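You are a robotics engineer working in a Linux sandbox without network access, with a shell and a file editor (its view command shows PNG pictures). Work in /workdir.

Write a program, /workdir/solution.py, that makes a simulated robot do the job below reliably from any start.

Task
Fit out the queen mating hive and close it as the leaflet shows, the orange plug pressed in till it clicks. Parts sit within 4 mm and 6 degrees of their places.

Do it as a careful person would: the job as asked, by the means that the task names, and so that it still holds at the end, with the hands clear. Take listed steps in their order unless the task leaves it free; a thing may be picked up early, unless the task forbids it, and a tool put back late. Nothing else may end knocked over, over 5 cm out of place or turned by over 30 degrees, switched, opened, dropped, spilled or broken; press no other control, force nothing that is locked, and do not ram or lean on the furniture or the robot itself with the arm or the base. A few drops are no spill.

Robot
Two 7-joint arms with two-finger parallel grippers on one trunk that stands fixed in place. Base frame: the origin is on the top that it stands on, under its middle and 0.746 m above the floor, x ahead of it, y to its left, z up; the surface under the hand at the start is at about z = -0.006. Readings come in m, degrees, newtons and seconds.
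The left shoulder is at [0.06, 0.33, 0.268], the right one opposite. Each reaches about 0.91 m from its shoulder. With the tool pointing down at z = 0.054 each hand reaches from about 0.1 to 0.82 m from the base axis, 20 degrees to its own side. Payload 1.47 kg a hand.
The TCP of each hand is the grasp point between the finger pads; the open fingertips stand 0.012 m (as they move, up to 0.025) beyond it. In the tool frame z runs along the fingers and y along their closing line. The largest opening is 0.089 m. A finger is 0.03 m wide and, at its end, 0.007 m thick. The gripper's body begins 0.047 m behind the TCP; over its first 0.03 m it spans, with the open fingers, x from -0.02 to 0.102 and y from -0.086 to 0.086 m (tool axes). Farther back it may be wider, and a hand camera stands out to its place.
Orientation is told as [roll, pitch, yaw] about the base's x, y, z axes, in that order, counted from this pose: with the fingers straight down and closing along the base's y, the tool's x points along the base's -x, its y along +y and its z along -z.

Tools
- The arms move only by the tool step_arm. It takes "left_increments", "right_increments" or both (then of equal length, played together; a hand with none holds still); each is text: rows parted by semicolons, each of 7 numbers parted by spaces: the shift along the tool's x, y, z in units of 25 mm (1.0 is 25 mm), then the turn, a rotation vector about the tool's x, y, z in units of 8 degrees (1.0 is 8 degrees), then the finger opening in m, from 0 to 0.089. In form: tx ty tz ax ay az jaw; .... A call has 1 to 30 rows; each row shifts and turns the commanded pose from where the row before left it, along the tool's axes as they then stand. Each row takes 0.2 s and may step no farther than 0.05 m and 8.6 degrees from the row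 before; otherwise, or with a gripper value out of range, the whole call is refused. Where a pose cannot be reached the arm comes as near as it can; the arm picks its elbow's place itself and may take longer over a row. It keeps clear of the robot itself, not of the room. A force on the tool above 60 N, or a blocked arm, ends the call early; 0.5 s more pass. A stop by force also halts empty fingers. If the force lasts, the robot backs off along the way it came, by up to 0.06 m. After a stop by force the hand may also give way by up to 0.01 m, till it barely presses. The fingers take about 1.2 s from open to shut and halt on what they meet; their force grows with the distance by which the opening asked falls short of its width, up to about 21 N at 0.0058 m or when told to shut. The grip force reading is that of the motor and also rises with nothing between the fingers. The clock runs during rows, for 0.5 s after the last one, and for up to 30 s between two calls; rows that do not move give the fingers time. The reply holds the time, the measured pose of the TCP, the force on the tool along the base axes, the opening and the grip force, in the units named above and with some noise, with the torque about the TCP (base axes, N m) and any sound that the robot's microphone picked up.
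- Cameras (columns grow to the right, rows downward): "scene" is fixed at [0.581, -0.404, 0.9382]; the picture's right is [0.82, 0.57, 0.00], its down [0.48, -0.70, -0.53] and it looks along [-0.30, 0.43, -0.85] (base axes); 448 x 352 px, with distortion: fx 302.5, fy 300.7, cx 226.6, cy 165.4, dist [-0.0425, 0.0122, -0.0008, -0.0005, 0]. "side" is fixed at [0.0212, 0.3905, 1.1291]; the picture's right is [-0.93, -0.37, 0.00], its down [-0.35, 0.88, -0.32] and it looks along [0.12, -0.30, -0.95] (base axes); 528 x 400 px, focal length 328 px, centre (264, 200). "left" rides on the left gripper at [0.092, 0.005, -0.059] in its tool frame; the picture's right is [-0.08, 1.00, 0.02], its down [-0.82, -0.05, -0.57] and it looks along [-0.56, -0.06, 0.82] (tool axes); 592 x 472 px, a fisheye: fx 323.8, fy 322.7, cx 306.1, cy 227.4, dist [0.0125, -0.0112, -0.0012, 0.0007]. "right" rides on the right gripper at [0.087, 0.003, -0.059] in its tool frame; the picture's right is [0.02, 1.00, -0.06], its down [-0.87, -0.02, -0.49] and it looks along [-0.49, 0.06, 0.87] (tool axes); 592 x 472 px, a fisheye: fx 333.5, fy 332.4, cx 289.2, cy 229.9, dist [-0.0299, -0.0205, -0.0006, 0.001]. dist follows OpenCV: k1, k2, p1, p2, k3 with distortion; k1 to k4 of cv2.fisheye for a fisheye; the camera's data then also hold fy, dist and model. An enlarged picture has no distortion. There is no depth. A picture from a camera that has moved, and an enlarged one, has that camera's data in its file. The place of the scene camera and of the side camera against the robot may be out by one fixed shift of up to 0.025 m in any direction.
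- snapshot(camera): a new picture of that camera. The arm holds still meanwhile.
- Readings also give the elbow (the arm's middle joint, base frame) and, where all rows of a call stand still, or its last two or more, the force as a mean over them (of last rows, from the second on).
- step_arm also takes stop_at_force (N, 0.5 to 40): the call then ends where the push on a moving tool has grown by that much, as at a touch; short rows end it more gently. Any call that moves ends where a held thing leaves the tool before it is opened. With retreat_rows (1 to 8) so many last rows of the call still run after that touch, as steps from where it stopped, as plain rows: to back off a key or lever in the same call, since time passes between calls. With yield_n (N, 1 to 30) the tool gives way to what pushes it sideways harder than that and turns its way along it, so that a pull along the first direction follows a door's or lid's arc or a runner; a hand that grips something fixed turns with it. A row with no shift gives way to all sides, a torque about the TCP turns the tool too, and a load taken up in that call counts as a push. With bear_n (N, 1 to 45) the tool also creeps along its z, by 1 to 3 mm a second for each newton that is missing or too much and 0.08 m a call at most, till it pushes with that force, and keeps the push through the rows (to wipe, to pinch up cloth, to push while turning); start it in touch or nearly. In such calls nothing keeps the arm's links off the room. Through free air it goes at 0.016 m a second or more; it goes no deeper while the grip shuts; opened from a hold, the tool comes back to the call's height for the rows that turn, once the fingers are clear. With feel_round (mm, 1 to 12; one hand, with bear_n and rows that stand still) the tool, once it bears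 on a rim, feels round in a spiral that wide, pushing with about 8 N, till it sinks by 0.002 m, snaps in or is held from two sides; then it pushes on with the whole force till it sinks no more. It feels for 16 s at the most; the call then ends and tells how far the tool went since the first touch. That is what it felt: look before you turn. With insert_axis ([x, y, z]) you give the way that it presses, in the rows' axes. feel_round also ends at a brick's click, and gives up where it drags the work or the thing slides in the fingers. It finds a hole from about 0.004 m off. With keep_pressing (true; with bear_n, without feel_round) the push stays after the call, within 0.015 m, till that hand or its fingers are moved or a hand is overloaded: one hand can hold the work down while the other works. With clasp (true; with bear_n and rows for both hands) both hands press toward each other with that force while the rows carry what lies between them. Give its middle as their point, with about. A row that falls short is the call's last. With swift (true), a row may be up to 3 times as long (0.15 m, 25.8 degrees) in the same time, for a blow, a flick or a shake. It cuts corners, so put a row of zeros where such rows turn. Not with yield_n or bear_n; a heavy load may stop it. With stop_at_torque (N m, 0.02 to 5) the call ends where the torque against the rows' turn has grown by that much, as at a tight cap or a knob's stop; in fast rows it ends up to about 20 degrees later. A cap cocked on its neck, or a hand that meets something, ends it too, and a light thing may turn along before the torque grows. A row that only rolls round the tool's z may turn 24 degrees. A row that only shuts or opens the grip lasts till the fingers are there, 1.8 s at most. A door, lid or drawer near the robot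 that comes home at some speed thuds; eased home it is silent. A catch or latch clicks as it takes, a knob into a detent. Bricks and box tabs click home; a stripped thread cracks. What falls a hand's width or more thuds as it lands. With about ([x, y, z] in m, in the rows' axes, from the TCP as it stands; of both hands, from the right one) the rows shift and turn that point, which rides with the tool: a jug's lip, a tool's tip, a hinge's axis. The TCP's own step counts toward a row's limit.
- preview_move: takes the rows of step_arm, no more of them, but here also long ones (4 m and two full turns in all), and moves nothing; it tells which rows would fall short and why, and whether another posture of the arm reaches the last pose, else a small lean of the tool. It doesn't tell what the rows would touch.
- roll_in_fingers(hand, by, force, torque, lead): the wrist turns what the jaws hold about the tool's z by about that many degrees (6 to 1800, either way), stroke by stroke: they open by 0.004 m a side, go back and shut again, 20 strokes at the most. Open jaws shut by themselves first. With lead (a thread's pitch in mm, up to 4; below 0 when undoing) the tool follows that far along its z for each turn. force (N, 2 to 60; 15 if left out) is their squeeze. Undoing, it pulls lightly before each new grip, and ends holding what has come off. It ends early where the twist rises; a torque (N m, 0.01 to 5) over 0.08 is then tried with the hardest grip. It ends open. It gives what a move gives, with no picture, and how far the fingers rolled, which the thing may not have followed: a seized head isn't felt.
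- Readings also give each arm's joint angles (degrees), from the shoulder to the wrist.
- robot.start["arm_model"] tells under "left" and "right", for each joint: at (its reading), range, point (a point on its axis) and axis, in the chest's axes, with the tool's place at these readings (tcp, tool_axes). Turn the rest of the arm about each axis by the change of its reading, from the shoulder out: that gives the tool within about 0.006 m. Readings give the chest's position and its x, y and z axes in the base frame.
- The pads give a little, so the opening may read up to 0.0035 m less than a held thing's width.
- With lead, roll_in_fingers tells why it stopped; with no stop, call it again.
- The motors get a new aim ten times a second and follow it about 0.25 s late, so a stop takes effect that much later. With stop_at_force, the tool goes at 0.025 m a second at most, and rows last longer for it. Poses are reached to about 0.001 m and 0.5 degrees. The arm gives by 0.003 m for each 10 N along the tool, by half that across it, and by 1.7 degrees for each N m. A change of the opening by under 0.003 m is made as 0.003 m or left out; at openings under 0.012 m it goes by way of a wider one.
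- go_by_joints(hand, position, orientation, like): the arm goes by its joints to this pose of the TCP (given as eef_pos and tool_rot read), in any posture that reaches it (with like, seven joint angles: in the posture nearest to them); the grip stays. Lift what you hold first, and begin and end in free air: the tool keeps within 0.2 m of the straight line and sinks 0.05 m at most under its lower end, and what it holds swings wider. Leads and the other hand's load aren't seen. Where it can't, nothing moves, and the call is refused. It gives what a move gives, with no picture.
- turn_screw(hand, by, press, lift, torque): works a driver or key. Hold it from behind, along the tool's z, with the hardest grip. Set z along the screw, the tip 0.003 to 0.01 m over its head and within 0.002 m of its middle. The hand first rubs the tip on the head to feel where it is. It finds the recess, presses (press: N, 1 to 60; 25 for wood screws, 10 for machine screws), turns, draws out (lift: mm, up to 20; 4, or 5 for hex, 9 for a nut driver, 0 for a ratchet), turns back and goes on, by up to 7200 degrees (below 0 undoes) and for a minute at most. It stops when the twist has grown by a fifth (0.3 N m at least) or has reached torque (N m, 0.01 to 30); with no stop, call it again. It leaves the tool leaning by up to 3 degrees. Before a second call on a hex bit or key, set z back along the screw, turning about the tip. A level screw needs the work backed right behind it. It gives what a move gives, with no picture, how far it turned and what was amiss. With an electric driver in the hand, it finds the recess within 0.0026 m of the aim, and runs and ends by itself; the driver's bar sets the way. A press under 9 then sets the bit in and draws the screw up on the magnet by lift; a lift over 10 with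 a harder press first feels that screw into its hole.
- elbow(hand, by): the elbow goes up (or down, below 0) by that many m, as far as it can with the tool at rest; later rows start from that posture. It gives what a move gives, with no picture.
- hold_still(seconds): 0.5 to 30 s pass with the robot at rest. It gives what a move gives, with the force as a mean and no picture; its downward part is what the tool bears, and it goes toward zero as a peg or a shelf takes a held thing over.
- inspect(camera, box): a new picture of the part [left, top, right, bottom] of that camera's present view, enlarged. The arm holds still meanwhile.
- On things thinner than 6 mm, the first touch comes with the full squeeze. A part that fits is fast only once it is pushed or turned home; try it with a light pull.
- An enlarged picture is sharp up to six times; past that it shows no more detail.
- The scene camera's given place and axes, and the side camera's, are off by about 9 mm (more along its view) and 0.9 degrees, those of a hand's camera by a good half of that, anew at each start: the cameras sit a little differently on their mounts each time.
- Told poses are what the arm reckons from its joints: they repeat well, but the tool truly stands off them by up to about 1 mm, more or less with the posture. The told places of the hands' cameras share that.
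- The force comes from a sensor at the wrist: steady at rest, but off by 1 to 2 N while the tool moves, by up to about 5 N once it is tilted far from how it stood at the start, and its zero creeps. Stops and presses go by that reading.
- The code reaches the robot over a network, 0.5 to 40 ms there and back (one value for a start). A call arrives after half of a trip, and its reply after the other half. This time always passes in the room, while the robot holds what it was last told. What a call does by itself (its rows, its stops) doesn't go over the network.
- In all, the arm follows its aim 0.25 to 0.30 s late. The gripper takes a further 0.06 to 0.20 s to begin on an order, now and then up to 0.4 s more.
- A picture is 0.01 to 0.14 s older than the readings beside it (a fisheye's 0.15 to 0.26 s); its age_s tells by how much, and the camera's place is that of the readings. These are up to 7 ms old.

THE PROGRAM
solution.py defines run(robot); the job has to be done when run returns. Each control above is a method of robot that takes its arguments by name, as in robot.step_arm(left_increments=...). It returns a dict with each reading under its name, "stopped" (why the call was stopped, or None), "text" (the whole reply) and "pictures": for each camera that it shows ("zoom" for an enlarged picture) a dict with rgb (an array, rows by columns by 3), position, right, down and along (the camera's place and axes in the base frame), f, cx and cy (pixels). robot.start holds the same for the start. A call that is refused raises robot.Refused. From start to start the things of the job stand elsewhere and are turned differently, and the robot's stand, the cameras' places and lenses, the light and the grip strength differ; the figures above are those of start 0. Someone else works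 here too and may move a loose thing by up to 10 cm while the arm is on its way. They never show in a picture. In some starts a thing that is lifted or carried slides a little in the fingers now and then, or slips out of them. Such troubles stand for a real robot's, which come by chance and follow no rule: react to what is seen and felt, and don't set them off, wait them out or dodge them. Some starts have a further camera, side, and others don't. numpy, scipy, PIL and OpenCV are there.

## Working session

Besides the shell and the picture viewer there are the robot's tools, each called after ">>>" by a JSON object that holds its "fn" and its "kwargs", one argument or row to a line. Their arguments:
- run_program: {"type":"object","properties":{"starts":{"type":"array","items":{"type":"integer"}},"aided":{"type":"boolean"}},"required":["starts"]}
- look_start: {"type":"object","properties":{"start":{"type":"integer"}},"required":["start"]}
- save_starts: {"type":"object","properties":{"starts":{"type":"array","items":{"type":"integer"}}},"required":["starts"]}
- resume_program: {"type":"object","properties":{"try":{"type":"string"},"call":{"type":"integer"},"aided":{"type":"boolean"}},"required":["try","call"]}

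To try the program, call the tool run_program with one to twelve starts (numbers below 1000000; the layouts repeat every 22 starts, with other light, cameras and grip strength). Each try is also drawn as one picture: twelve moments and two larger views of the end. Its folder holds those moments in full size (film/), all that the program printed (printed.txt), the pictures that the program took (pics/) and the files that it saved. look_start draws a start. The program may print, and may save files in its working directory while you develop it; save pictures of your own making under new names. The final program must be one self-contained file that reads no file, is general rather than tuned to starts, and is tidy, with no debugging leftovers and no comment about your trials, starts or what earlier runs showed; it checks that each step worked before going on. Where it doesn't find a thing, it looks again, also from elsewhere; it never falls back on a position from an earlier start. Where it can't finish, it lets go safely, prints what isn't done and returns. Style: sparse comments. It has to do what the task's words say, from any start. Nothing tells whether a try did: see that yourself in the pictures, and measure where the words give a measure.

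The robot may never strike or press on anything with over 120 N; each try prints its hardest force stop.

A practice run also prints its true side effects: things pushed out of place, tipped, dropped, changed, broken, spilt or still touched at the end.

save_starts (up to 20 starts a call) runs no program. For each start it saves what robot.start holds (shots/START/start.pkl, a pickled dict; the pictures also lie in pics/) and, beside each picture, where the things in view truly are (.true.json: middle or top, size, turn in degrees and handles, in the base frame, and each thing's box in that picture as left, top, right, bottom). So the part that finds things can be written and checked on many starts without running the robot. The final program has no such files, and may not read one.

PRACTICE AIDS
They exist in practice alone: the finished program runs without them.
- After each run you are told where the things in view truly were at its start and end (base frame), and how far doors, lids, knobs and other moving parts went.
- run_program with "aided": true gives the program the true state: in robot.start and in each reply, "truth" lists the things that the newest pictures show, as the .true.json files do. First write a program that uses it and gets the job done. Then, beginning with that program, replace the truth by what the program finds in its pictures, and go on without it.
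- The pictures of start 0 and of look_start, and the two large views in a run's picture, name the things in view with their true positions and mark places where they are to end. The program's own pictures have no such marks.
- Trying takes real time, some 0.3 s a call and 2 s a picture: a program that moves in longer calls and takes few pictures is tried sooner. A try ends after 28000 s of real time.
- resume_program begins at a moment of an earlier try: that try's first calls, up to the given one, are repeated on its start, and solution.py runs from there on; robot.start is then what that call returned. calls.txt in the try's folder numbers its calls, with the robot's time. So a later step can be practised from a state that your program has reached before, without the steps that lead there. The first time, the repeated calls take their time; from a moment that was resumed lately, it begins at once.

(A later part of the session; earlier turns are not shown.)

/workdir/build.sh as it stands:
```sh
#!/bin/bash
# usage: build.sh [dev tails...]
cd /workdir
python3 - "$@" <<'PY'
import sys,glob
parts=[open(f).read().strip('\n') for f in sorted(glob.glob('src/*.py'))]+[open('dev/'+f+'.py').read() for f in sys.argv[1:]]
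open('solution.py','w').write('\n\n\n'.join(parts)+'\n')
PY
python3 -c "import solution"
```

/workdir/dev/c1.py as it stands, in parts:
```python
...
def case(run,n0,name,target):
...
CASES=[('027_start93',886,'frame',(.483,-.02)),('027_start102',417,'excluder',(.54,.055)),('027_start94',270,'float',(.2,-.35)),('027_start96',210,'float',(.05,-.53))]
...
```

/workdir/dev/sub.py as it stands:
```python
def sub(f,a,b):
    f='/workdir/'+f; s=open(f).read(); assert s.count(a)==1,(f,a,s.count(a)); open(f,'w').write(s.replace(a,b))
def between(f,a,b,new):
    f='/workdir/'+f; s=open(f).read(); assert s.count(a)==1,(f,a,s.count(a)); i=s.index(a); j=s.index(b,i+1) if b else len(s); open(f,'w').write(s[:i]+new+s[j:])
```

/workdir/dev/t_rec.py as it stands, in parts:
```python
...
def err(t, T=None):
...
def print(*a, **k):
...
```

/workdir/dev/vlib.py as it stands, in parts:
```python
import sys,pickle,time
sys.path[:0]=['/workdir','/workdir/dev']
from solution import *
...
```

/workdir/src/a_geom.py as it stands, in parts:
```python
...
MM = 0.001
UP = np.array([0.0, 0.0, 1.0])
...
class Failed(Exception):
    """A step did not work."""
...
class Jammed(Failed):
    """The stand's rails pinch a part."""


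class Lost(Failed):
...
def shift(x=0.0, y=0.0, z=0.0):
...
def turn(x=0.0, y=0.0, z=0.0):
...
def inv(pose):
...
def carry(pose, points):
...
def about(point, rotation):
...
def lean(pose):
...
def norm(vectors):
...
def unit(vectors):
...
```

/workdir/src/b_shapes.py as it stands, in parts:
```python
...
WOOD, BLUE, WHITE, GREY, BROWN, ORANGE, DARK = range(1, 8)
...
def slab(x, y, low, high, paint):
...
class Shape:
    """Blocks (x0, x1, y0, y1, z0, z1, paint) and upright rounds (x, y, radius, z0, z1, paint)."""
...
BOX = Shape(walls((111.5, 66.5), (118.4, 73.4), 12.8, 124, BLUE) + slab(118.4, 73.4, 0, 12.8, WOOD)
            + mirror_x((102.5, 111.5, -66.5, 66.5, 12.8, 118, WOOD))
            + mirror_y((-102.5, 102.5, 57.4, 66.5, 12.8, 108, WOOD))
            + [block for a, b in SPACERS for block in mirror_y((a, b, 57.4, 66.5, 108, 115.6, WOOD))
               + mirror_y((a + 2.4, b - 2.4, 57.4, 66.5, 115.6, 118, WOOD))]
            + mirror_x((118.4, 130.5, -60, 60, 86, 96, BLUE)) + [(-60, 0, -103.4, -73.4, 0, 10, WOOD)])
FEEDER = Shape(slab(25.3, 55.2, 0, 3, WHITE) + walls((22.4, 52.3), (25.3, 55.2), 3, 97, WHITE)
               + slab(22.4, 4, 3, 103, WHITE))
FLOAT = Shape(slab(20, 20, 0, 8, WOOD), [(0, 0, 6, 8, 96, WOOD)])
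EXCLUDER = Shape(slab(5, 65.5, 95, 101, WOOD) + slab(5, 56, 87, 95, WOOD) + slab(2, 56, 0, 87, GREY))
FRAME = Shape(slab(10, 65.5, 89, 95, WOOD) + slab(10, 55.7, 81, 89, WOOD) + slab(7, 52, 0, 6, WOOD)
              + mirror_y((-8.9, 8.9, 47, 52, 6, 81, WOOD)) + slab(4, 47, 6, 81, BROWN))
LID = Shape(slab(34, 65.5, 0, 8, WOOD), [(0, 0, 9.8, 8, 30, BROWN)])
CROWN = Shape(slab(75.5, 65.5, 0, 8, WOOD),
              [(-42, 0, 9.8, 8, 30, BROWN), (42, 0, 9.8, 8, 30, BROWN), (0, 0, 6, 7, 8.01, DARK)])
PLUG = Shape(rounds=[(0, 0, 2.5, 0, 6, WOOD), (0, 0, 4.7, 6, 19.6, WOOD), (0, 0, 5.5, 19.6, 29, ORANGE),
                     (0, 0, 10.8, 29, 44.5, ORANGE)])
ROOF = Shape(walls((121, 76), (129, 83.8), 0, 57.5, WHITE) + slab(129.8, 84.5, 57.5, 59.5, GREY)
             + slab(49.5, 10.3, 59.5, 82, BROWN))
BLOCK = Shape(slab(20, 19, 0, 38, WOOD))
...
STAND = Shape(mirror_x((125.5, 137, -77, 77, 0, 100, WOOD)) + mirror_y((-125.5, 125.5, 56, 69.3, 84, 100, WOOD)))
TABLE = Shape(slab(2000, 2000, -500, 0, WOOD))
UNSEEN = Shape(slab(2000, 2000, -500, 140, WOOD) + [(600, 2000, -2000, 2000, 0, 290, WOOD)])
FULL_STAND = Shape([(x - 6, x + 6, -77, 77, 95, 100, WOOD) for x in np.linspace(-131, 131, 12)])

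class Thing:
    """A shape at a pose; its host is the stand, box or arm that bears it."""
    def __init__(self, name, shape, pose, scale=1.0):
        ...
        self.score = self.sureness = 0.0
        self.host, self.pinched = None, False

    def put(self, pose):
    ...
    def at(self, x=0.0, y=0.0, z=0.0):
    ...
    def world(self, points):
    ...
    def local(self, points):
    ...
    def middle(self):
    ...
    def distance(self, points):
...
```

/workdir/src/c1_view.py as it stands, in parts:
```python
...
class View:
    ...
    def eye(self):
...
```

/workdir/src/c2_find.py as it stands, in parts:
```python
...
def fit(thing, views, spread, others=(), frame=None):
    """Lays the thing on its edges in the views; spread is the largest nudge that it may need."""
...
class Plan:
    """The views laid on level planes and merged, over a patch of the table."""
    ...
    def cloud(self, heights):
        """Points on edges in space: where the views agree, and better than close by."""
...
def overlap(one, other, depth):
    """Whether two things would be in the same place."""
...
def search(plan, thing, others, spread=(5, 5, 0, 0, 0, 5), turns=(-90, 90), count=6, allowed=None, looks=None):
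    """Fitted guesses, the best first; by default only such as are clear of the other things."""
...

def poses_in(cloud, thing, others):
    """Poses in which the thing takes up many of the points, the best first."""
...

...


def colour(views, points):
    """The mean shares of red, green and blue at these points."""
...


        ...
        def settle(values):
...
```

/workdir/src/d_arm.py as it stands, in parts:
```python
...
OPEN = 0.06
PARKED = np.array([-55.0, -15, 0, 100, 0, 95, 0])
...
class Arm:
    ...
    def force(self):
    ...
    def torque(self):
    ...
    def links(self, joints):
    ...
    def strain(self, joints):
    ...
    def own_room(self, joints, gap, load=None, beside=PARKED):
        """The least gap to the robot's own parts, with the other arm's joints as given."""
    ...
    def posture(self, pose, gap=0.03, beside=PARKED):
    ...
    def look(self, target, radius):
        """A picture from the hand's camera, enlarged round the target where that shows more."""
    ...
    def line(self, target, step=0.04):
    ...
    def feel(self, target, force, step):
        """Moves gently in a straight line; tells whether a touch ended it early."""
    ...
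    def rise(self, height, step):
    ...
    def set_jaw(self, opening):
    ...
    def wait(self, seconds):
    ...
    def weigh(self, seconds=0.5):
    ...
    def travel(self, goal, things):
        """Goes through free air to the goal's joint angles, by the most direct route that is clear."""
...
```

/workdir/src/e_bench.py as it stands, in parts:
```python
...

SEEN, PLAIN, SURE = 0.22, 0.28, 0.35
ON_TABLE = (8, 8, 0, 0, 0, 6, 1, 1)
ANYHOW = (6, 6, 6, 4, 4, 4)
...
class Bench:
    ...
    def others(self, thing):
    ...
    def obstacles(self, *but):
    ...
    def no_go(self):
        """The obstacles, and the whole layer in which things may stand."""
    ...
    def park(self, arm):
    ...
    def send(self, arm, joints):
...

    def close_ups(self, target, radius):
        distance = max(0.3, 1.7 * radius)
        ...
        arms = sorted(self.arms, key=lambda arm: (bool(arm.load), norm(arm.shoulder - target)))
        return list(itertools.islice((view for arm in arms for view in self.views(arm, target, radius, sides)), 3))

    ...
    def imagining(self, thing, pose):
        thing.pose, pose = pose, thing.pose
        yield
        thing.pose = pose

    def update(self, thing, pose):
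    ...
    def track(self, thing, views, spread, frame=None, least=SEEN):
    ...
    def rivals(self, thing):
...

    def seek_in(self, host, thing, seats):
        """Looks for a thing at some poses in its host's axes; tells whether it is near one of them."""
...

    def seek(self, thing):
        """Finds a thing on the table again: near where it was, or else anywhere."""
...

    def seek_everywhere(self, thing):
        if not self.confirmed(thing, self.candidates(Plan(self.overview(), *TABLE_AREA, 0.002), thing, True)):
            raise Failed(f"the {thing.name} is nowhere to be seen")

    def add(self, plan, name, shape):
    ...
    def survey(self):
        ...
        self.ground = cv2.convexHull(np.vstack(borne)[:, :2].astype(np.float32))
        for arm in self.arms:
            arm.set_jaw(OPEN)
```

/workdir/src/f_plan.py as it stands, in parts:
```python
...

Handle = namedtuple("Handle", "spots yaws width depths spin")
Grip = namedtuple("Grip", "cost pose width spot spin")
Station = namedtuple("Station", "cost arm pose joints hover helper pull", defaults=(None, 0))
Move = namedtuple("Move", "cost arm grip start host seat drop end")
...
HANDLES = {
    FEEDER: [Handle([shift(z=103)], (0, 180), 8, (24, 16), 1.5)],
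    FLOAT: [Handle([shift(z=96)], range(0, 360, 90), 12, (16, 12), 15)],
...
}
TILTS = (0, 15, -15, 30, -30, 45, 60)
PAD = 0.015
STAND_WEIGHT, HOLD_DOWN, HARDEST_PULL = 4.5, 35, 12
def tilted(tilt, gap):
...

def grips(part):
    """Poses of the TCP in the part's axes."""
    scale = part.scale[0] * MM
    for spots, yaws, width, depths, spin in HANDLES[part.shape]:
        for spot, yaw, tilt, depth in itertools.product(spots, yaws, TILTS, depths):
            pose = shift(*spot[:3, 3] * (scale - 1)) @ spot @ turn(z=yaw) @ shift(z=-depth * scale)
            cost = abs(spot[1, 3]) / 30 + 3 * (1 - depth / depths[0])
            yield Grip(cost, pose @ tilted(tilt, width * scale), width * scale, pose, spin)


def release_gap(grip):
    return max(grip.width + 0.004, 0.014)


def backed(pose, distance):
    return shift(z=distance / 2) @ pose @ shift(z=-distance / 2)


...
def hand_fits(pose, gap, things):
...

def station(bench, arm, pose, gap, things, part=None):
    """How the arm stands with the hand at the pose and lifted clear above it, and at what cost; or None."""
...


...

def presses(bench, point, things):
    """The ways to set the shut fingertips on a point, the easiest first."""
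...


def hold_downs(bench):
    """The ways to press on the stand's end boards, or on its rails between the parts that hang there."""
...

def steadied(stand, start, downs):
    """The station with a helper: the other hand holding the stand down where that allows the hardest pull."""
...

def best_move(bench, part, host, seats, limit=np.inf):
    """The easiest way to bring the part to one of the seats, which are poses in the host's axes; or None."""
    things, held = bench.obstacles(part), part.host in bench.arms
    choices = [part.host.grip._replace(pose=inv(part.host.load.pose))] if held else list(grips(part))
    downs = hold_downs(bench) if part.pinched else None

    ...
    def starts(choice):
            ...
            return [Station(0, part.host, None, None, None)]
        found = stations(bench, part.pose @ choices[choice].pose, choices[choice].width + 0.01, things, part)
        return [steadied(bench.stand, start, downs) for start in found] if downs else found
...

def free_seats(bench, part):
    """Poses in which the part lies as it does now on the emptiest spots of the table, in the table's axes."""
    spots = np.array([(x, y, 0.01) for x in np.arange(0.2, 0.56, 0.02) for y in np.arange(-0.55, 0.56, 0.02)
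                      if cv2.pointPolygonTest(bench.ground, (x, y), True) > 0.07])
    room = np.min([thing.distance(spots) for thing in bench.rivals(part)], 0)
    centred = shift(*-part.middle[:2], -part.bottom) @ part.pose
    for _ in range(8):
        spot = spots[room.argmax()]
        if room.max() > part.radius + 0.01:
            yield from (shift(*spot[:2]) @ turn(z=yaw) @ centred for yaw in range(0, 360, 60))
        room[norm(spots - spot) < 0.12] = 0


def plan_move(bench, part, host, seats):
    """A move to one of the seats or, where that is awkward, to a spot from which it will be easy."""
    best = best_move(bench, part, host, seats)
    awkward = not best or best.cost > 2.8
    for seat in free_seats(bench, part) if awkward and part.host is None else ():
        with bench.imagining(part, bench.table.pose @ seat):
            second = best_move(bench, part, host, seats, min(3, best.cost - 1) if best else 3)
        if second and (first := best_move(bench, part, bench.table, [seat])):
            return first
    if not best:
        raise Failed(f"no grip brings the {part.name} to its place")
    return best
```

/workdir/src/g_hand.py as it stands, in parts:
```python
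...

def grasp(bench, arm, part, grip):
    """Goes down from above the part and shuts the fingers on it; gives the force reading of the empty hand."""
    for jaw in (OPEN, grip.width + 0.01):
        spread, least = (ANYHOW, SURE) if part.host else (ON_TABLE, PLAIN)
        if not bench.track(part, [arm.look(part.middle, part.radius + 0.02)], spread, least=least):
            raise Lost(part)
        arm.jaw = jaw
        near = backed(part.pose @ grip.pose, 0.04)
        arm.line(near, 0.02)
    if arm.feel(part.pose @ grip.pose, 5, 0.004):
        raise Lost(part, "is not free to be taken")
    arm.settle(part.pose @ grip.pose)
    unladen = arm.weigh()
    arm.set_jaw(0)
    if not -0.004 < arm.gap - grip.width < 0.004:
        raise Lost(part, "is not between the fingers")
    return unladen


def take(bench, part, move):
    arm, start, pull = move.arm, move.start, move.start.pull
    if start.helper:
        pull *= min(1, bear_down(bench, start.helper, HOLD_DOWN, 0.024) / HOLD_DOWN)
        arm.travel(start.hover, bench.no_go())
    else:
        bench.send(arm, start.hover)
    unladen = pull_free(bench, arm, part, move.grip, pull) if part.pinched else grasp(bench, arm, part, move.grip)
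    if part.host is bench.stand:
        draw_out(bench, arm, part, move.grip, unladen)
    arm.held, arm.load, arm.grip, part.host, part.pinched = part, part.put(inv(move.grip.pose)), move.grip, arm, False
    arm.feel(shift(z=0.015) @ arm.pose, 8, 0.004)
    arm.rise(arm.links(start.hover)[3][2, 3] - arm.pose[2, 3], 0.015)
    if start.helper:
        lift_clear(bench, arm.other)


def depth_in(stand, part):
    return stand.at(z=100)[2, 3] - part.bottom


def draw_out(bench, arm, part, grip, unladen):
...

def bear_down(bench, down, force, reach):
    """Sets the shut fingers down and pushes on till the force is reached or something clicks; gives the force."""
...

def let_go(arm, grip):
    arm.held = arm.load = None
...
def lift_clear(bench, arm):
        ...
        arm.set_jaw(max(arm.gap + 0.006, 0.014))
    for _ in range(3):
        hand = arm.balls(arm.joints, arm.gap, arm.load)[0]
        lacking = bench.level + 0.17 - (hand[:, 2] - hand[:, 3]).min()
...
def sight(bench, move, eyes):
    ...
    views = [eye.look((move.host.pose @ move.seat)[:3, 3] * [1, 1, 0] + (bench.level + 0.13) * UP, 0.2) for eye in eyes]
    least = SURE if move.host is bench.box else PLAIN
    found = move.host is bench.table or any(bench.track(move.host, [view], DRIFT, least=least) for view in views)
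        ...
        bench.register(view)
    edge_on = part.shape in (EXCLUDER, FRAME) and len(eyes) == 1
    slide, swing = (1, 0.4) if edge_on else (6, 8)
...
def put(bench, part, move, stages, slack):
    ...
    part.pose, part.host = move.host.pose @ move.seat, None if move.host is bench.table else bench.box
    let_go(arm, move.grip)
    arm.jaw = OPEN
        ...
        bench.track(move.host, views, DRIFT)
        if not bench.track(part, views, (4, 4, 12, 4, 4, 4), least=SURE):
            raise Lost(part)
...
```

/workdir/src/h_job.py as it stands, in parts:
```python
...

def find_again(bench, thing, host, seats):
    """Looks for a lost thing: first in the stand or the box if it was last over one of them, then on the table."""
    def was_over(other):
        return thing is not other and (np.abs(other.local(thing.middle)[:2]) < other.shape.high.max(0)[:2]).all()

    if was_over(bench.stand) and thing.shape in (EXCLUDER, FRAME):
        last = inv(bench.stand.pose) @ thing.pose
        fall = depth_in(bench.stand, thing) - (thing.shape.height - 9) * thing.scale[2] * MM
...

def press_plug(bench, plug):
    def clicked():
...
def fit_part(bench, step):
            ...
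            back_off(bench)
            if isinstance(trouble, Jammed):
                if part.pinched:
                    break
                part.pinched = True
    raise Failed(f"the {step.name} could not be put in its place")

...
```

View /workdir/view/a.jpg

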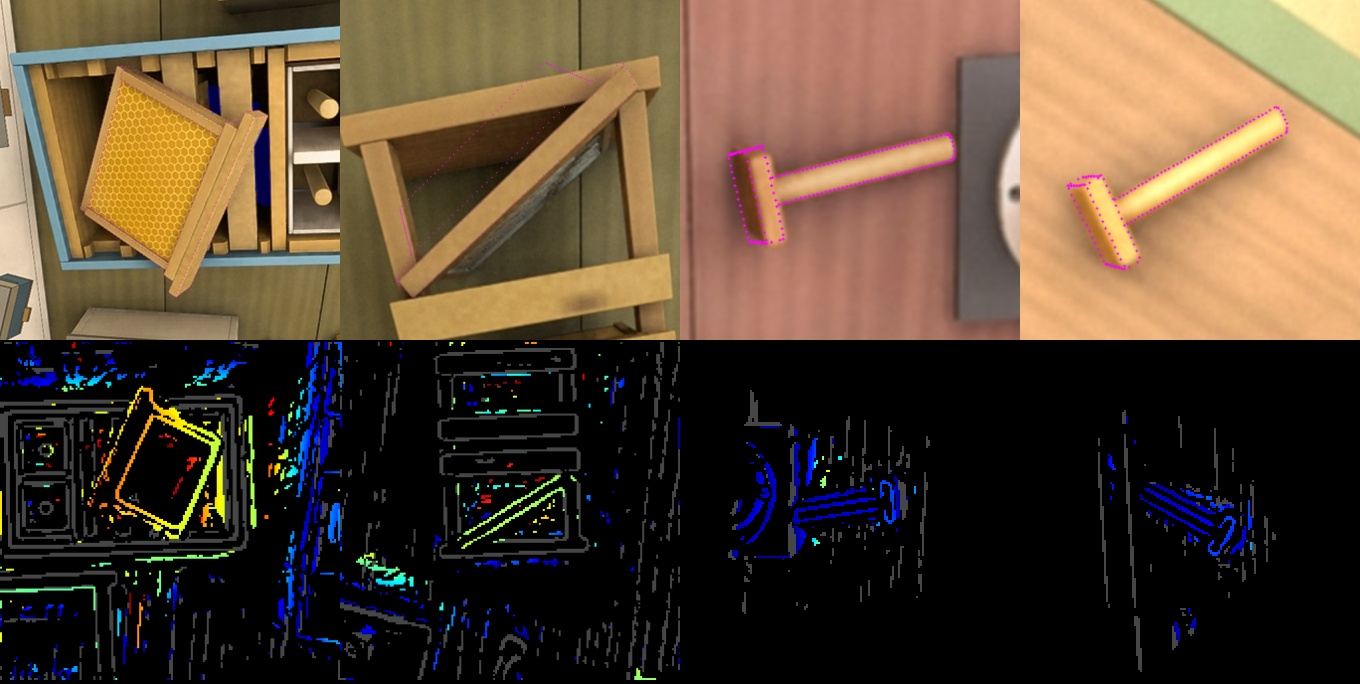

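```bash
cd /workdir && cat > /tmp/e.py <<'EOF'
import sys; sys.path.insert(0,'/workdir/dev')
from sub import *
between('src/c2_find.py','def poses_in(','def colour(','''def poses_in(cloud, thing):
    """Poses in which the thing's edges run through many of the points, by a random search; the best come first."""
    def axes_round(lines):
        lines = lines * random.choice([-1, 1], (len(lines), 1))
        side = unit(np.cross(lines, random.normal(size=lines.shape)))
        return np.stack([lines, side, np.cross(lines, side)], 1)

    random, found = np.random.default_rng(0), []
    edges = np.unique(np.vstack([thing.shape.edges(eye) for eye in 999 * np.eye(3)[:2]]), axis=0)
    model = spatial.KDTree(edges[:, :3] * thing.scale * MM)
    nearness = np.exp(-(model.query((np.indices((99, 99, 99)).T - 49) * 0.003, distance_upper_bound=0.02)[0] / 0.005) ** 2).T
    around = cloud[spatial.KDTree(cloud).query(cloud, 7)[1]]
    lines = np.linalg.svd(around - around.mean(1, keepdims=True))[2][:, 0]
    for _ in range(80):
        i, j = random.integers(len(cloud), size=4000), random.integers(len(edges), size=4000)
        turns = axes_round(lines[i]).transpose(0, 2, 1) @ axes_round(edges[j, 3:])
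        points = (random.choice(cloud, 250) - cloud[i, None]) @ turns + model.data[j, None]
        best = nearness[tuple(np.clip(points / 0.003 + 49.5, 0, 98).astype(int).T)].sum(0).argmax()
        pose = shift(*cloud[i[best]]) @ linalg.block_diag(turns[best], 1) @ shift(*-model.data[j[best]])
        for reach in np.linspace(0.012, 0.003, 15):
            gaps, nearest = model.query(carry(inv(pose), cloud), distance_upper_bound=reach)
            seen, own = cloud[gaps < reach], model.data[nearest[gaps < reach]]
            rotation = Rotation.align_vectors(seen - seen.mean(0), own - own.mean(0))[0].as_matrix()
            pose = shift(*seen.mean(0)) @ linalg.block_diag(rotation, 1) @ shift(*-own.mean(0))
        found.append((-len(seen), pose))
    return [pose for _, pose in sorted(found, key=lambda entry: entry[0])]


''')
EOF
python3 /tmp/e.py; ./build.sh t_common t_rec; cd dev; cat > c2.py <<'EOF'
from c1 import *
ims=[];raw=[]
for c in CASES:
    r,V,B,part=case(*c); t=time.time(); m=np.array([*c[3],0]); P=Plan(V,m-.17,m+.17,.002); C=P.cloud(B.level+np.arange(0,.21,.002)); O=B.obstacles(part)
    U=C[np.min([o.distance(C) for o in O],0)>.004]; t1=time.time()
    if c[0][-2:]=='94': Q=U[(np.abs(U[:,1]+.33)<.1)&(U[:,0]<.14)]; print('plate',np.percentile(Q-[.06,-.33,B.level],[2,50,90,98],axis=0).round(3)*1000)
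    G=[part.put(p) for p in poses_in(U,part)]; G=[g for g in G if not any(overlap(g,o,.006) for o in O)]; t2=time.time(); F=[fit(g,V,ANYHOW,B.others(part)) for g in G[:24]]
    print(len(C),len(U),len(G),'%.0f %.0f %.0f'%(t1-t,t2-t1,time.time()-t2)); print(' ',' '.join('%.2f'%(f.score) for g,f in zip(G,F))); f=max(F,key=lambda f:f.score); print(' ',err(f,V[0].truth))
EOF
python3 c2.py
```

```text
6221 3141 78 5 5 3
  0.47 0.47 0.47 0.47 0.47 0.47 0.25 0.25 0.26 0.23 0.21 0.25 0.25 0.21 0.25 0.18 0.17 0.18 0.32 0.32 0.27 0.32 0.22 0.32
  [-0.1 -0.5 -0.4] y-0.5 t69/69
3654 988 74 5 5 2
  0.38 0.50 0.51 0.39 0.51 0.23 0.23 0.50 0.51 0.32 0.50 0.23 0.34 0.10 0.34 0.19 0.19 0.12 0.23 0.17 0.12 0.12 0.11 0.13
  [-0.1 -0.5 -0.8] y-0.3 t4/4
plate [[ 24. -64.   6.]
 [ 51. -12.  12.]
 [ 62.  26.  20.]
 [ 71.  66.  24.]]
1561 836 42 7 4 2
  0.32 0.31 0.31 0.32 0.31 0.31 0.31 0.31 0.33 0.44 0.47 0.31 0.32 0.47 0.47 0.47 0.46 0.31 0.40 0.35 0.33 0.33 0.35 0.34
  [-1.1 0.1 0.1] y-3.0 t100/99
1104 458 75 6 4 2
  0.33 0.32 0.33 0.32 0.32 0.32 0.32 0.33 0.33 0.32 0.32 0.34 0.33 0.32 0.33 0.33 0.32 0.32 0.30 0.29 0.30 0.29 0.30 0.32
  [-1.1 -0.4 -0.0] y0.9 t100/99
```

```bash
cd /workdir && cp -r src /tmp/src_027 && cat > /tmp/e.py <<'EOF'
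import sys; sys.path.insert(0,'/workdir/dev')
from sub import *
# ---- shapes
sub('src/a_geom.py','''    """The stand's rails pinch a part."""''','''    """A part does not come out from between the stand's rails without force."""''')
sub('src/b_shapes.py','TABLE = Shape(','FOOT = Shape(slab(67, 67, 0, 12, GREY), [(0, 0, 62, 12, 30, WHITE), (0, 0, 50, 30, 250, WHITE)])\nTABLE = Shape(')
sub('src/b_shapes.py','''        self.host, self.pinched = None, False
''','''        self.host, self.home, self.pinched, self.missed = None, self.pose, False, []
''')
sub('src/b_shapes.py','FULL_STAND = ','HANGING = EXCLUDER, FRAME\nFULL_STAND = ')
# ---- bench
sub('src/e_bench.py','SEEN, PLAIN, SURE = 0.22, 0.28, 0.35','SEEN, SURE = 0.22, 0.36\nPLAIN = {BOX: 0.34, STAND: 0.34, FEEDER: 0.3, FLOAT: 0.24, EXCLUDER: 0.3, FRAME: 0.3, LID: 0.35, CROWN: 0.35,\n         PLUG: 0.3, ROOF: 0.35, BLOCK: 0.3}')
sub('src/e_bench.py','''    def close_ups(self, target, radius):''','''    def close_ups(self, target, radius, count=3):''')
sub('src/e_bench.py','self.views(arm, target, radius, sides)), 3))','self.views(arm, target, radius, sides)), count))')
between('src/e_bench.py','    def seek_in(','    def seek(self','''    def look_round(self, thing):
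        """Pictures of the place where the thing was last; the things that stand there are brought up to date."""
        spot = thing.middle * [1, 1, 0] + (self.level + 0.08) * UP
        views = self.close_ups(spot, 0.21, 5)
        for other in self.others(thing):
            if other.host in (None, self.stand) and other.distance(spot) < 0.1:
                if not self.track(other, views, ON_TABLE, least=PLAIN[other.shape]) and other is thing.host:
                    self.seek(other)
                    return thing.middle, self.close_ups(thing.middle, 0.21, 5)
        return spot, views

    def rummage(self, thing, host, seat):
        """Looks for a part, lying anyhow, round where it was last; tells whether it was found."""
        spot, views = self.look_round(thing)
        cloud = Plan(views, spot - 0.22, spot + 0.22, 0.002).cloud(self.level + np.arange(0, 0.23, 0.002))
        cloud = cloud[np.min([other.distance(cloud) for other in self.obstacles(thing)], 0) > 0.004]
        guesses = map(thing.put, [thing.pose, thing.home, host.pose @ seat, *poses_in(cloud, thing)])
        found = [fit(guess, views, ANYHOW, self.others(thing)) for guess in guesses]
        best = max((seen for seen in found if not any(overlap(seen, other, 0.004) for other in self.obstacles(thing))),
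                   key=lambda seen: seen.score, default=None)
        if best is None or best.score < PLAIN[thing.shape]:
            return False
        thing.pose, thing.host = best.pose, None
        for bearer in self.box, self.stand:
            if (np.abs(bearer.local(thing.middle)[:2]) < (115, 55)).all():
                thing.host = bearer
        return True

''')
sub('src/e_bench.py','raise Failed(f"the {thing.name} is nowhere to be seen")','raise Lost(thing, "is nowhere to be seen")')
sub('src/e_bench.py','''        for arm in self.arms:
            arm.set_jaw(OPEN)''','''        for arm in self.arms:
            self.furniture.append(Thing("arm's foot", FOOT, shift(*arm.shoulder[:2], self.level)))
            arm.set_jaw(OPEN)''')
sub('src/c2_find.py','''    random, found = np.random.default_rng(0), []
    edges =''','''    if len(cloud) < 20:
        return
    random = np.random.default_rng(0)
    edges =''')
sub('src/c2_find.py','''        found.append((-len(seen), pose))
    return [pose for _, pose in sorted(found, key=lambda entry: entry[0])]
''','''        yield pose
''')
sub('src/c2_find.py','by a random search; the best come first.','by a random search.')
sub('src/c2_find.py','''            rotation = Rotation.align_vectors(seen - seen.mean(0), own - own.mean(0))[0].as_matrix()
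''','''            left, _, right = np.linalg.svd((seen - seen.mean(0)).T @ (own - own.mean(0)))
            rotation = left * [1, 1, np.linalg.det(left @ right)] @ right
''')
sub('src/c2_find.py','''            gaps, nearest = model.query(carry(inv(pose), cloud), distance_upper_bound=reach)
            seen, own = cloud[gaps < reach], model.data[nearest[gaps < reach]]
''','''            gaps, nearest = model.query(carry(inv(pose), cloud), distance_upper_bound=0.02)
            close = gaps < gaps.min() + reach
            seen, own = cloud[close], model.data[nearest[close]]
''')
# ---- plan
sub('src/f_plan.py','''"spots yaws width depths spin")''','''"spots yaws width depths spin tilts", defaults=[1.5, (0, 15, -15, 30, -30, 45, 60)])''')
sub('src/f_plan.py','''"cost arm pose joints hover helper pull", defaults=(None, 0))''','''"cost arm pose joints hover helper pull giver", defaults=(None, 0, None))''')
between('src/f_plan.py','TILTS = (0, 15','PAD = 0.015','''

def from_side(x, y, z, rolls=(0, 180)):
    return [turn(z=roll) @ shift(x, side * y, z) @ turn(y=90) for roll in rolls for side in {1, -np.sign(y) or 1}]


# More places to take a part by, once it has fallen over.
EITHER_WAY = (0, 30, -30, 45, -45)
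FALLEN_HANDLES = {
    FEEDER: [Handle(from_side(22.4, 0, 113.5), (0, 180), 8, (20,), tilts=[0]),
             Handle([*from_side(55.2, 0, 45, (90, 270)), turn(y=180) @ turn(z=90)], (0, 180), 50.6, (20,), tilts=EITHER_WAY)],
    FLOAT: [Handle(from_side(6, 0, 32, range(0, 360, 30)), (0, 180), 12, (15,), tilts=EITHER_WAY)],
    EXCLUDER: [Handle(from_side(5, 72.5, 98), (90, 270), 6, (8,), tilts=[0]),
               Handle(from_side(56, 0, 40, (90, 270)), (0, 180), 4, (15,), tilts=EITHER_WAY)],
    FRAME: [Handle(from_side(10, 31, 88), (90, 270), 14, (5,), tilts=(0, 15, -15, 30, -30)),
            Handle([*from_side(52, 0, 35, (90, 270)), turn(y=180) @ turn(z=90)], (0, 180), 16, (12,), tilts=EITHER_WAY)],
    LID: [Handle([turn(y=180)], (90, 270), 68, (12,), tilts=EITHER_WAY)],
}
''')
between('src/f_plan.py','def grips(part):','def release_gap','''def grips(part):
    """Poses of the TCP in the part's axes."""
    scale, fallen = part.scale[0] * MM, bool(lean(part.pose) > 20)
    for spots, yaws, width, depths, spin, tilts in HANDLES[part.shape] + fallen * FALLEN_HANDLES.get(part.shape, []):
        for spot, yaw, tilt, depth in itertools.product(spots, yaws, tilts, depths):
            place = shift(*spot[:3, 3] * (scale - 1)) @ spot @ turn(z=yaw) @ shift(z=-depth * scale)
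            pose = place @ tilted(tilt, width * scale)
            cost = abs(spot[1, 3]) / 30 + 3 * (1 - depth / depths[0]) + sum(np.allclose(pose, miss) for miss in part.missed)
            yield Grip(cost, pose, width * scale, place, spin)


''')
sub('src/f_plan.py','''    return shift(z=distance / 2) @ pose @ shift(z=-distance / 2)
''','''    """The TCP's pose drawn back and up, in the plane of the pads."""
    return pose @ shift(*(pose[2, :3] * [1, 0, 1] - UP) * distance / 2)
''')
between('src/f_plan.py','def station(','def presses','''def station(bench, arm, pose, gap, things, part=None, giver=None):
    """How the arm stands with the hand at the pose and lifted clear above it, and at what cost; or None."""
    beside = giver.end.joints if giver else PARKED
    joints = arm.posture(pose, beside=beside)
    if joints is None or pose[2, 0] < -0.55 or arm.room(joints, gap, things).min() < -0.001:
        return None
    crowding = 8 * np.exp(-arm.own_room(joints, gap, beside=beside) / 0.02) if giver else 0
    load, lowest = (part.put(inv(pose) @ part.pose), part.bottom) if part else (None, pose[2, 3] - 0.03)
    for height in (0.19, 0.165, 0.145, 0.12, 0.06):
        lifted = backed(pose, height - 0.04) if giver else shift(z=max(bench.level + height - lowest, 0.03)) @ pose
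        hover = arm.posture(lifted, OPEN, beside)
        if hover is not None and arm.room(hover, OPEN, things, load).min() > 0.008:
            cost = max(arm.strain(joints), arm.strain(hover)) + 8 * (0.19 - height) + crowding
            return Station(cost, arm, pose, joints, hover, giver=giver)
    return None


def stations(bench, pose, gap, things, part=None, giver=None):
    if not hand_fits(pose, gap, things + [part] if part else things):
        return []
    arms = [giver.arm.other] if giver else bench.arms
    return [found for arm in arms if (found := station(bench, arm, pose, gap, things, part, giver))]


''')
between('src/f_plan.py','def hold_downs','def steadied','''def hold_downs(bench, part):
    """The ways to press on the stand's end boards or on its rails, out of the way that the part is to come up."""
    stand, things = bench.stand, bench.obstacles()
    things += [part.put(shift(z=z) @ part.pose @ turn(z=yaw)) for z in (0.04, 0.11) for yaw in (-9, 9)]
    taken = sorted([-131, 131] + [stand.local(thing.middle)[0] for thing in bench.things if thing.host is stand])
    spots = [*itertools.product((-131, 131), (-45, 0, 45)), *itertools.product(np.add(taken[1:], taken[:-1]) / 2, (-62, 62))]
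    return [(np.array(spot), presses(bench, stand.world((*spot, 102)), things)) for spot in spots]


''')
sub('src/f_plan.py','seats, limit=np.inf):','seats, limit=np.inf, giver=None):')
sub('src/f_plan.py','bench.obstacles(part), part.host in bench.arms','bench.obstacles(part), part.host in bench.arms and not giver')
sub('src/f_plan.py','hold_downs(bench) if part.pinched else None','hold_downs(bench, part) if part.pinched and not giver else None')
sub('src/f_plan.py','choices[choice].width + 0.01, things, part)','choices[choice].width + PLAY, things, part, giver)')
sub('src/f_plan.py','PAD = 0.015','PAD, PLAY = 0.015, 0.008')
between('src/f_plan.py','def free_seats',None,'''def free_seats(bench, part):
    """Poses in which the part rests on the emptiest spots of the table, in the table's axes."""
    spots = np.array([(x, y, 0.01) for x in np.arange(0.2, 0.56, 0.02) for y in np.arange(-0.55, 0.56, 0.02)
                      if cv2.pointPolygonTest(bench.ground, (x, y), True) > 0.07])
    room = np.min([thing.distance(spots) for thing in bench.rivals(part)], 0)
    resting = part if part.shape is PLUG else part.put(shift())
    centred = shift(*-resting.middle[:2], -resting.bottom) @ resting.pose
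    for _ in range(8):
        spot = spots[room.argmax()]
        if room.max() > part.radius + 0.01:
            yield from (shift(*spot[:2]) @ turn(z=yaw) @ centred for yaw in range(0, 360, 60))
        room[norm(spots - spot) < 0.12] = 0


def handover(bench, part, host, seats):
    """A move in which one hand picks the part up and holds it out, top first, for the other one to take."""
    best = None
    for facing, tilt, roll in itertools.product((90, -90, 125, -125), (35, 55), range(0, 360, 90)):
        offer = shift(0.38, 0, 0.26) @ turn(z=facing) @ turn(y=tilt) @ turn(z=roll) @ shift(z=-part.shape.height * MM)
        if giver := best_move(bench, part, bench.table, [offer]):
            with bench.imagining(part, bench.table.pose @ offer):
                move = best_move(bench, part, host, seats, best.cost - giver.cost if best else np.inf, giver)
            best = move._replace(cost=move.cost + giver.cost) if move else best
    return best


def plan_move(bench, part, host, seats):
    """A move to one of the seats or, where that is awkward, to a spot from which it will be easy."""
    best = best_move(bench, part, host, seats)
    awkward = not best or best.cost > 2.8 and part.host is None
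    for seat in free_seats(bench, part) if awkward and part.shape not in HANGING else ():
        with bench.imagining(part, bench.table.pose @ seat):
            second = best_move(bench, part, host, seats, min(3, best.cost - 1) if best else 3)
        if second and (first := best_move(bench, part, bench.table, [seat])):
            return first
    if move := best or handover(bench, part, host, seats):
        return move
    raise Lost(part, "cannot be gripped so that it gets to its place")
''')
sub('src/e_bench.py','''        thing.pose, pose = pose, thing.pose
        yield
        thing.pose = pose
''','''        true = thing.pose, thing.host
        thing.pose, thing.host = pose, None
        yield
        thing.pose, thing.host = true
''')
sub('src/f_plan.py','part.host in bench.arms and not giver','part.host in bench.arms')
# ---- hand
between('src/g_hand.py','def grasp(','def bear_down','''def grasp(bench, arm, part, grip):
    """Goes down from above the part and shuts the fingers on it; gives the force reading of the empty hand."""
    part.missed.append(grip.pose)
    for jaw in (max(OPEN, grip.width + PLAY), grip.width + PLAY):
        if not bench.track(part, [arm.look(part.middle, part.radius + 0.02)], ANYHOW if part.host else ON_TABLE):
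            raise Lost(part)
        arm.jaw, goal = jaw, part.pose @ grip.pose
        arm.line(backed(goal, 0.04), 0.02)
    if not arm.feel(goal, 4, 0.004):
        arm.settle(goal)
    unladen = arm.weigh()
    if norm((arm.pose - goal)[:3, 3]) < 0.0035:
        arm.set_jaw(0)
    if abs(arm.gap - grip.width) > 0.004 or arm.gap < 0.002:
        arm.set_jaw(jaw)
        arm.line(backed(goal, 0.04), 0.01)
        raise Lost(part, "is not between the fingers")
    part.missed.pop()
    arm.held, arm.load, arm.grip = part, part.put(inv(arm.pose) @ part.pose), grip
    return unladen


def take(bench, part, move):
    arm, start, pull, giver = move.arm, move.start, move.start.pull, move.start.giver
    if giver:
        if part.host is not giver.arm:
            take(bench, part, giver)
        bench.send(giver.arm, giver.end.joints)
        part.pose = giver.arm.pose @ giver.arm.load.pose
    elif start.helper:
        pull *= min(1, bear_down(bench, start.helper, HOLD_DOWN, 0.024) / HOLD_DOWN)
    else:
        bench.park(arm.other)
    arm.travel(start.hover, bench.no_go() + [part])
    part.home = part.pose
    unladen = pull_free(bench, arm, part, move.grip, pull) if part.pinched else grasp(bench, arm, part, move.grip)
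    if part.host is bench.stand and part.shape in HANGING:
        draw_out(bench, arm, part, unladen)
    part.host, part.pinched = arm, False
    if giver:
        let_go(giver.arm, 0.06)
        giver.arm.set_jaw(OPEN)
    arm.feel(shift(z=0.015) @ arm.pose, 8, 0.004)
    arm.rise(arm.links(start.hover)[3][2, 3] - arm.pose[2, 3], 0.015)
    if start.helper:
        lift_clear(bench, arm.other)


def depth_in(stand, arm):
    """How deep the held part still is between the stand's rails."""
    arm.held.pose = arm.pose @ arm.load.pose
    return stand.at(z=100)[2, 3] - arm.held.bottom


def draw_out(bench, arm, part, unladen):
    """Lifts a part out of the stand. If the rails pinch just a frame's neck, the stand's weight strips them off."""
    def hangs_free(seconds):
        return (unladen - arm.weigh(seconds))[2] < (3 if part.pinched else 1) * FREE_WEIGHT

    step = 0.003
    while (depth := depth_in(bench.stand, arm)) > 0:
        arm.rise(step, 0.004)
        if hangs_free(0.5):
            step = min(2 * step, 0.024)
        elif not (part.shape is FRAME and depth > NECK * part.scale[2] and any(hangs_free(10) for _ in range(30))):
            arm.rise(-step, 0.002)
            part.pinched = True
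            raise Failed(f"the {part.name} is pinched in the stand")


def pull_free(bench, arm, part, grip, pull):
    """Draws a pinched part up stroke by stroke, with a fresh grip for each, since it creeps out of the fingers."""
    for _ in range(15):
        unladen = grasp(bench, arm, part, grip)
        if pull_steadily(bench, arm, np.clip(pull, 2.5, 0.6 * arm.squeeze), unladen):
            return unladen
        let_go(arm)
    raise Jammed(f"the {part.name} does not come out of the stand")


def pull_steadily(bench, arm, pull, unladen):
    """Keeps up an upward pull for one stroke, yielding to twist; tells whether the part came free."""
    course, begun, heights = arm.pose, arm.readings["clock"], []
    last_stroke = depth_in(bench.stand, arm) < 0.018
    while (depth_in(bench.stand, arm) > 0.012 or last_stroke) and (arm.readings["clock"] - begun) * pull < 5500:
        push, risen = arm.force - unladen, arm.pose[2, 3] - course[2, 3]
        if pull + push[2] > 0.7:
            course = about(course[:3, 3], turn(z=3 * np.trunc(arm.torque[2] / 0.6))) @ course
            arm.line(shift(*(push * GIVE)[:2], risen + 0.0015) @ course)
            if (unladen - arm.weigh(2))[2] < FREE_WEIGHT and risen > 0.004:
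                return True
        else:
            arm.wait(10)
            heights.append(risen)
            if len(heights) > 15 and risen < heights[-16] + 0.001:
                raise Jammed(f"the {arm.held.name} sticks fast between the stand's rails")
    return False


''')
between('src/g_hand.py','def let_go(','    for _ in range(3):\n        hand =','''def let_go(arm, back=0.0):
    """Opens the fingers a little and slides them off, upward or straight back."""
    arm.held = arm.load = None
    arm.set_jaw(release_gap(arm.grip))
    arm.line(arm.pose @ (shift(z=-back) if back else shift(*arm.pose[2, :3] * [0.035, 0, 0.035])), 0.005)


def lift_clear(bench, arm):
    """Lets go of anything but a carried part, and lifts the hand over all that stands on the table."""
    if arm.jaw == 0 and arm.gap > 0.002 and not (arm.held and arm.held.host is arm):
        let_go(arm)
''')
sub('src/g_hand.py','let_go(arm, move.grip)','let_go(arm)')
sub('src/g_hand.py','least = SURE if move.host is bench.box else PLAIN','least = PLAIN[BOX] if move.host is bench.box else 0.27')
sub('src/g_hand.py','(4, 4, 12, 4, 4, 4), least=SURE)','(4, 4, 12, 4, 4, 4), least=PLAIN[part.shape])')
sub('src/g_hand.py','part.shape in (EXCLUDER, FRAME) and','part.shape in HANGING and')
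between('src/h_job.py','def find_again','def press_plug','''def find_again(bench, thing, host, seats):
    if thing is bench.box or not (thing.host in bench.arms or bench.rummage(thing, host, seats[0])):
        bench.seek(thing)
    thing.pinched &= thing.host is bench.stand


''')
sub('src/h_job.py','''            if isinstance(trouble, Jammed):
                if part.pinched:
                    break
                part.pinched = True
''','''            if isinstance(trouble, Jammed):
                break
''')
sub('src/h_job.py','for _ in range(8):','for _ in range(12):')
EOF
python3 /tmp/e.py; ./build.sh t_common t_rec; cat dev/o_plan.py | head -30; cat dev/res.py
```

```text
from vlib import *
import solution,builtins
from truth import things,start
def bench_of(s):
    T=things(s); B=Bench(Fake(start(s))); B.things=[true_thing(t) for t in T if 'leaf' not in t['name']]
    B.box=[t for t in B.things if t.shape is BOX][0]; B.stand=[t for t in B.things if t.shape is STAND][0]
    B.table=Thing('table',TABLE,shift(z=B.box.pose[2,3])); B.furniture=[B.table]+[true_thing(t) for t in T if 'leaf' in t['name']]
    for t in B.things:
        if t.shape is not STAND: t.scale[:]=SC[s%22]
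        if t.shape in(FRAME,EXCLUDER): t.host=B.stand
        elif t.shape is PLUG: t.pose=shift(*t.pose[:2,3],B.level+.011*t.scale[0])@turn(z=s*97)@turn(y=90)@shift(z=-.0225)
        else: t.pose[2,3]=B.level
    B.ground=cv2.convexHull(np.vstack([a.shoulder for a in B.arms]+[t.outline() for t in B.things])[:,:2].astype(np.float32))
    return B
STEPS=[(FEEDER,(75,0,12.8),180),(FLOAT,(75,28.2,15.8),90),(FLOAT,(75,-28.2,15.8),90),(EXCLUDER,(41,0,13),180)]+[(FRAME,(x,0,19),180) for x in FRAME_X]+[(LID,(76.2,0,118),180),(CROWN,(-34.7,0,118),180),(PLUG,(-34.7,0,106),30),(ROOF,(0,0,96),180)]
if __name__=='__main__':
  for s in [int(a) for a in sys.argv[1:]] or range(22):
    B=bench_of(s); out=[]; t0=time.time()
    for shape,p,step in STEPS:
        part=[t for t in B.things if t.shape is shape and t.host is not B.box][0]
        seats=[shift(*np.array(p)*B.box.scale*MM)@turn(z=a) for a in range(0,360,step)]
        m=solution._plan(B,part,seats)
        out.append('%s%d/%d/%.1f'%(m.arm.side[0]+'*'*(m.host is B.table),round(lean(m.grip.pose@FINGERS_DOWN)),round(m.drop/MM),m.cost) if m else '-'+part.name.split()[-1]+'-')
        part.pose=B.box.pose@seats[0]; part.host=B.box
    builtins.print(s,[o for o in out if float(o.split("/")[2])>1.2 or "*" in o],'%.0fs'%(time.time()-t0))
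import sys,pickle,zlib,base64,subprocess
# res.py run step [stop_after] [tails...]: builds a solution that resumes before this step
run,k=sys.argv[1],int(sys.argv[2]); raw=open(f'/workdir/runs/{run}/state{k}.pkl','rb').read()
open('/workdir/dev/t_res.py','w').write('RESUME = %r\nSKIP = range(%d)\nSTOP_AFTER = %s\n'%(base64.b64encode(zlib.compress(raw)),k,sys.argv[3]))
subprocess.run(['/workdir/build.sh','t_common','t_rec','t_res',*sys.argv[4:]])
n=pickle.loads(raw)['n']; t=[l for l in open(f'/workdir/runs/{run}/out.txt') if f'STEP {k} ' in l][0]
print(t.strip()); print(*open(f'/workdir/runs/{run}/calls.txt').read().split('\n')[n-2:n+1],sep=' | ')
```

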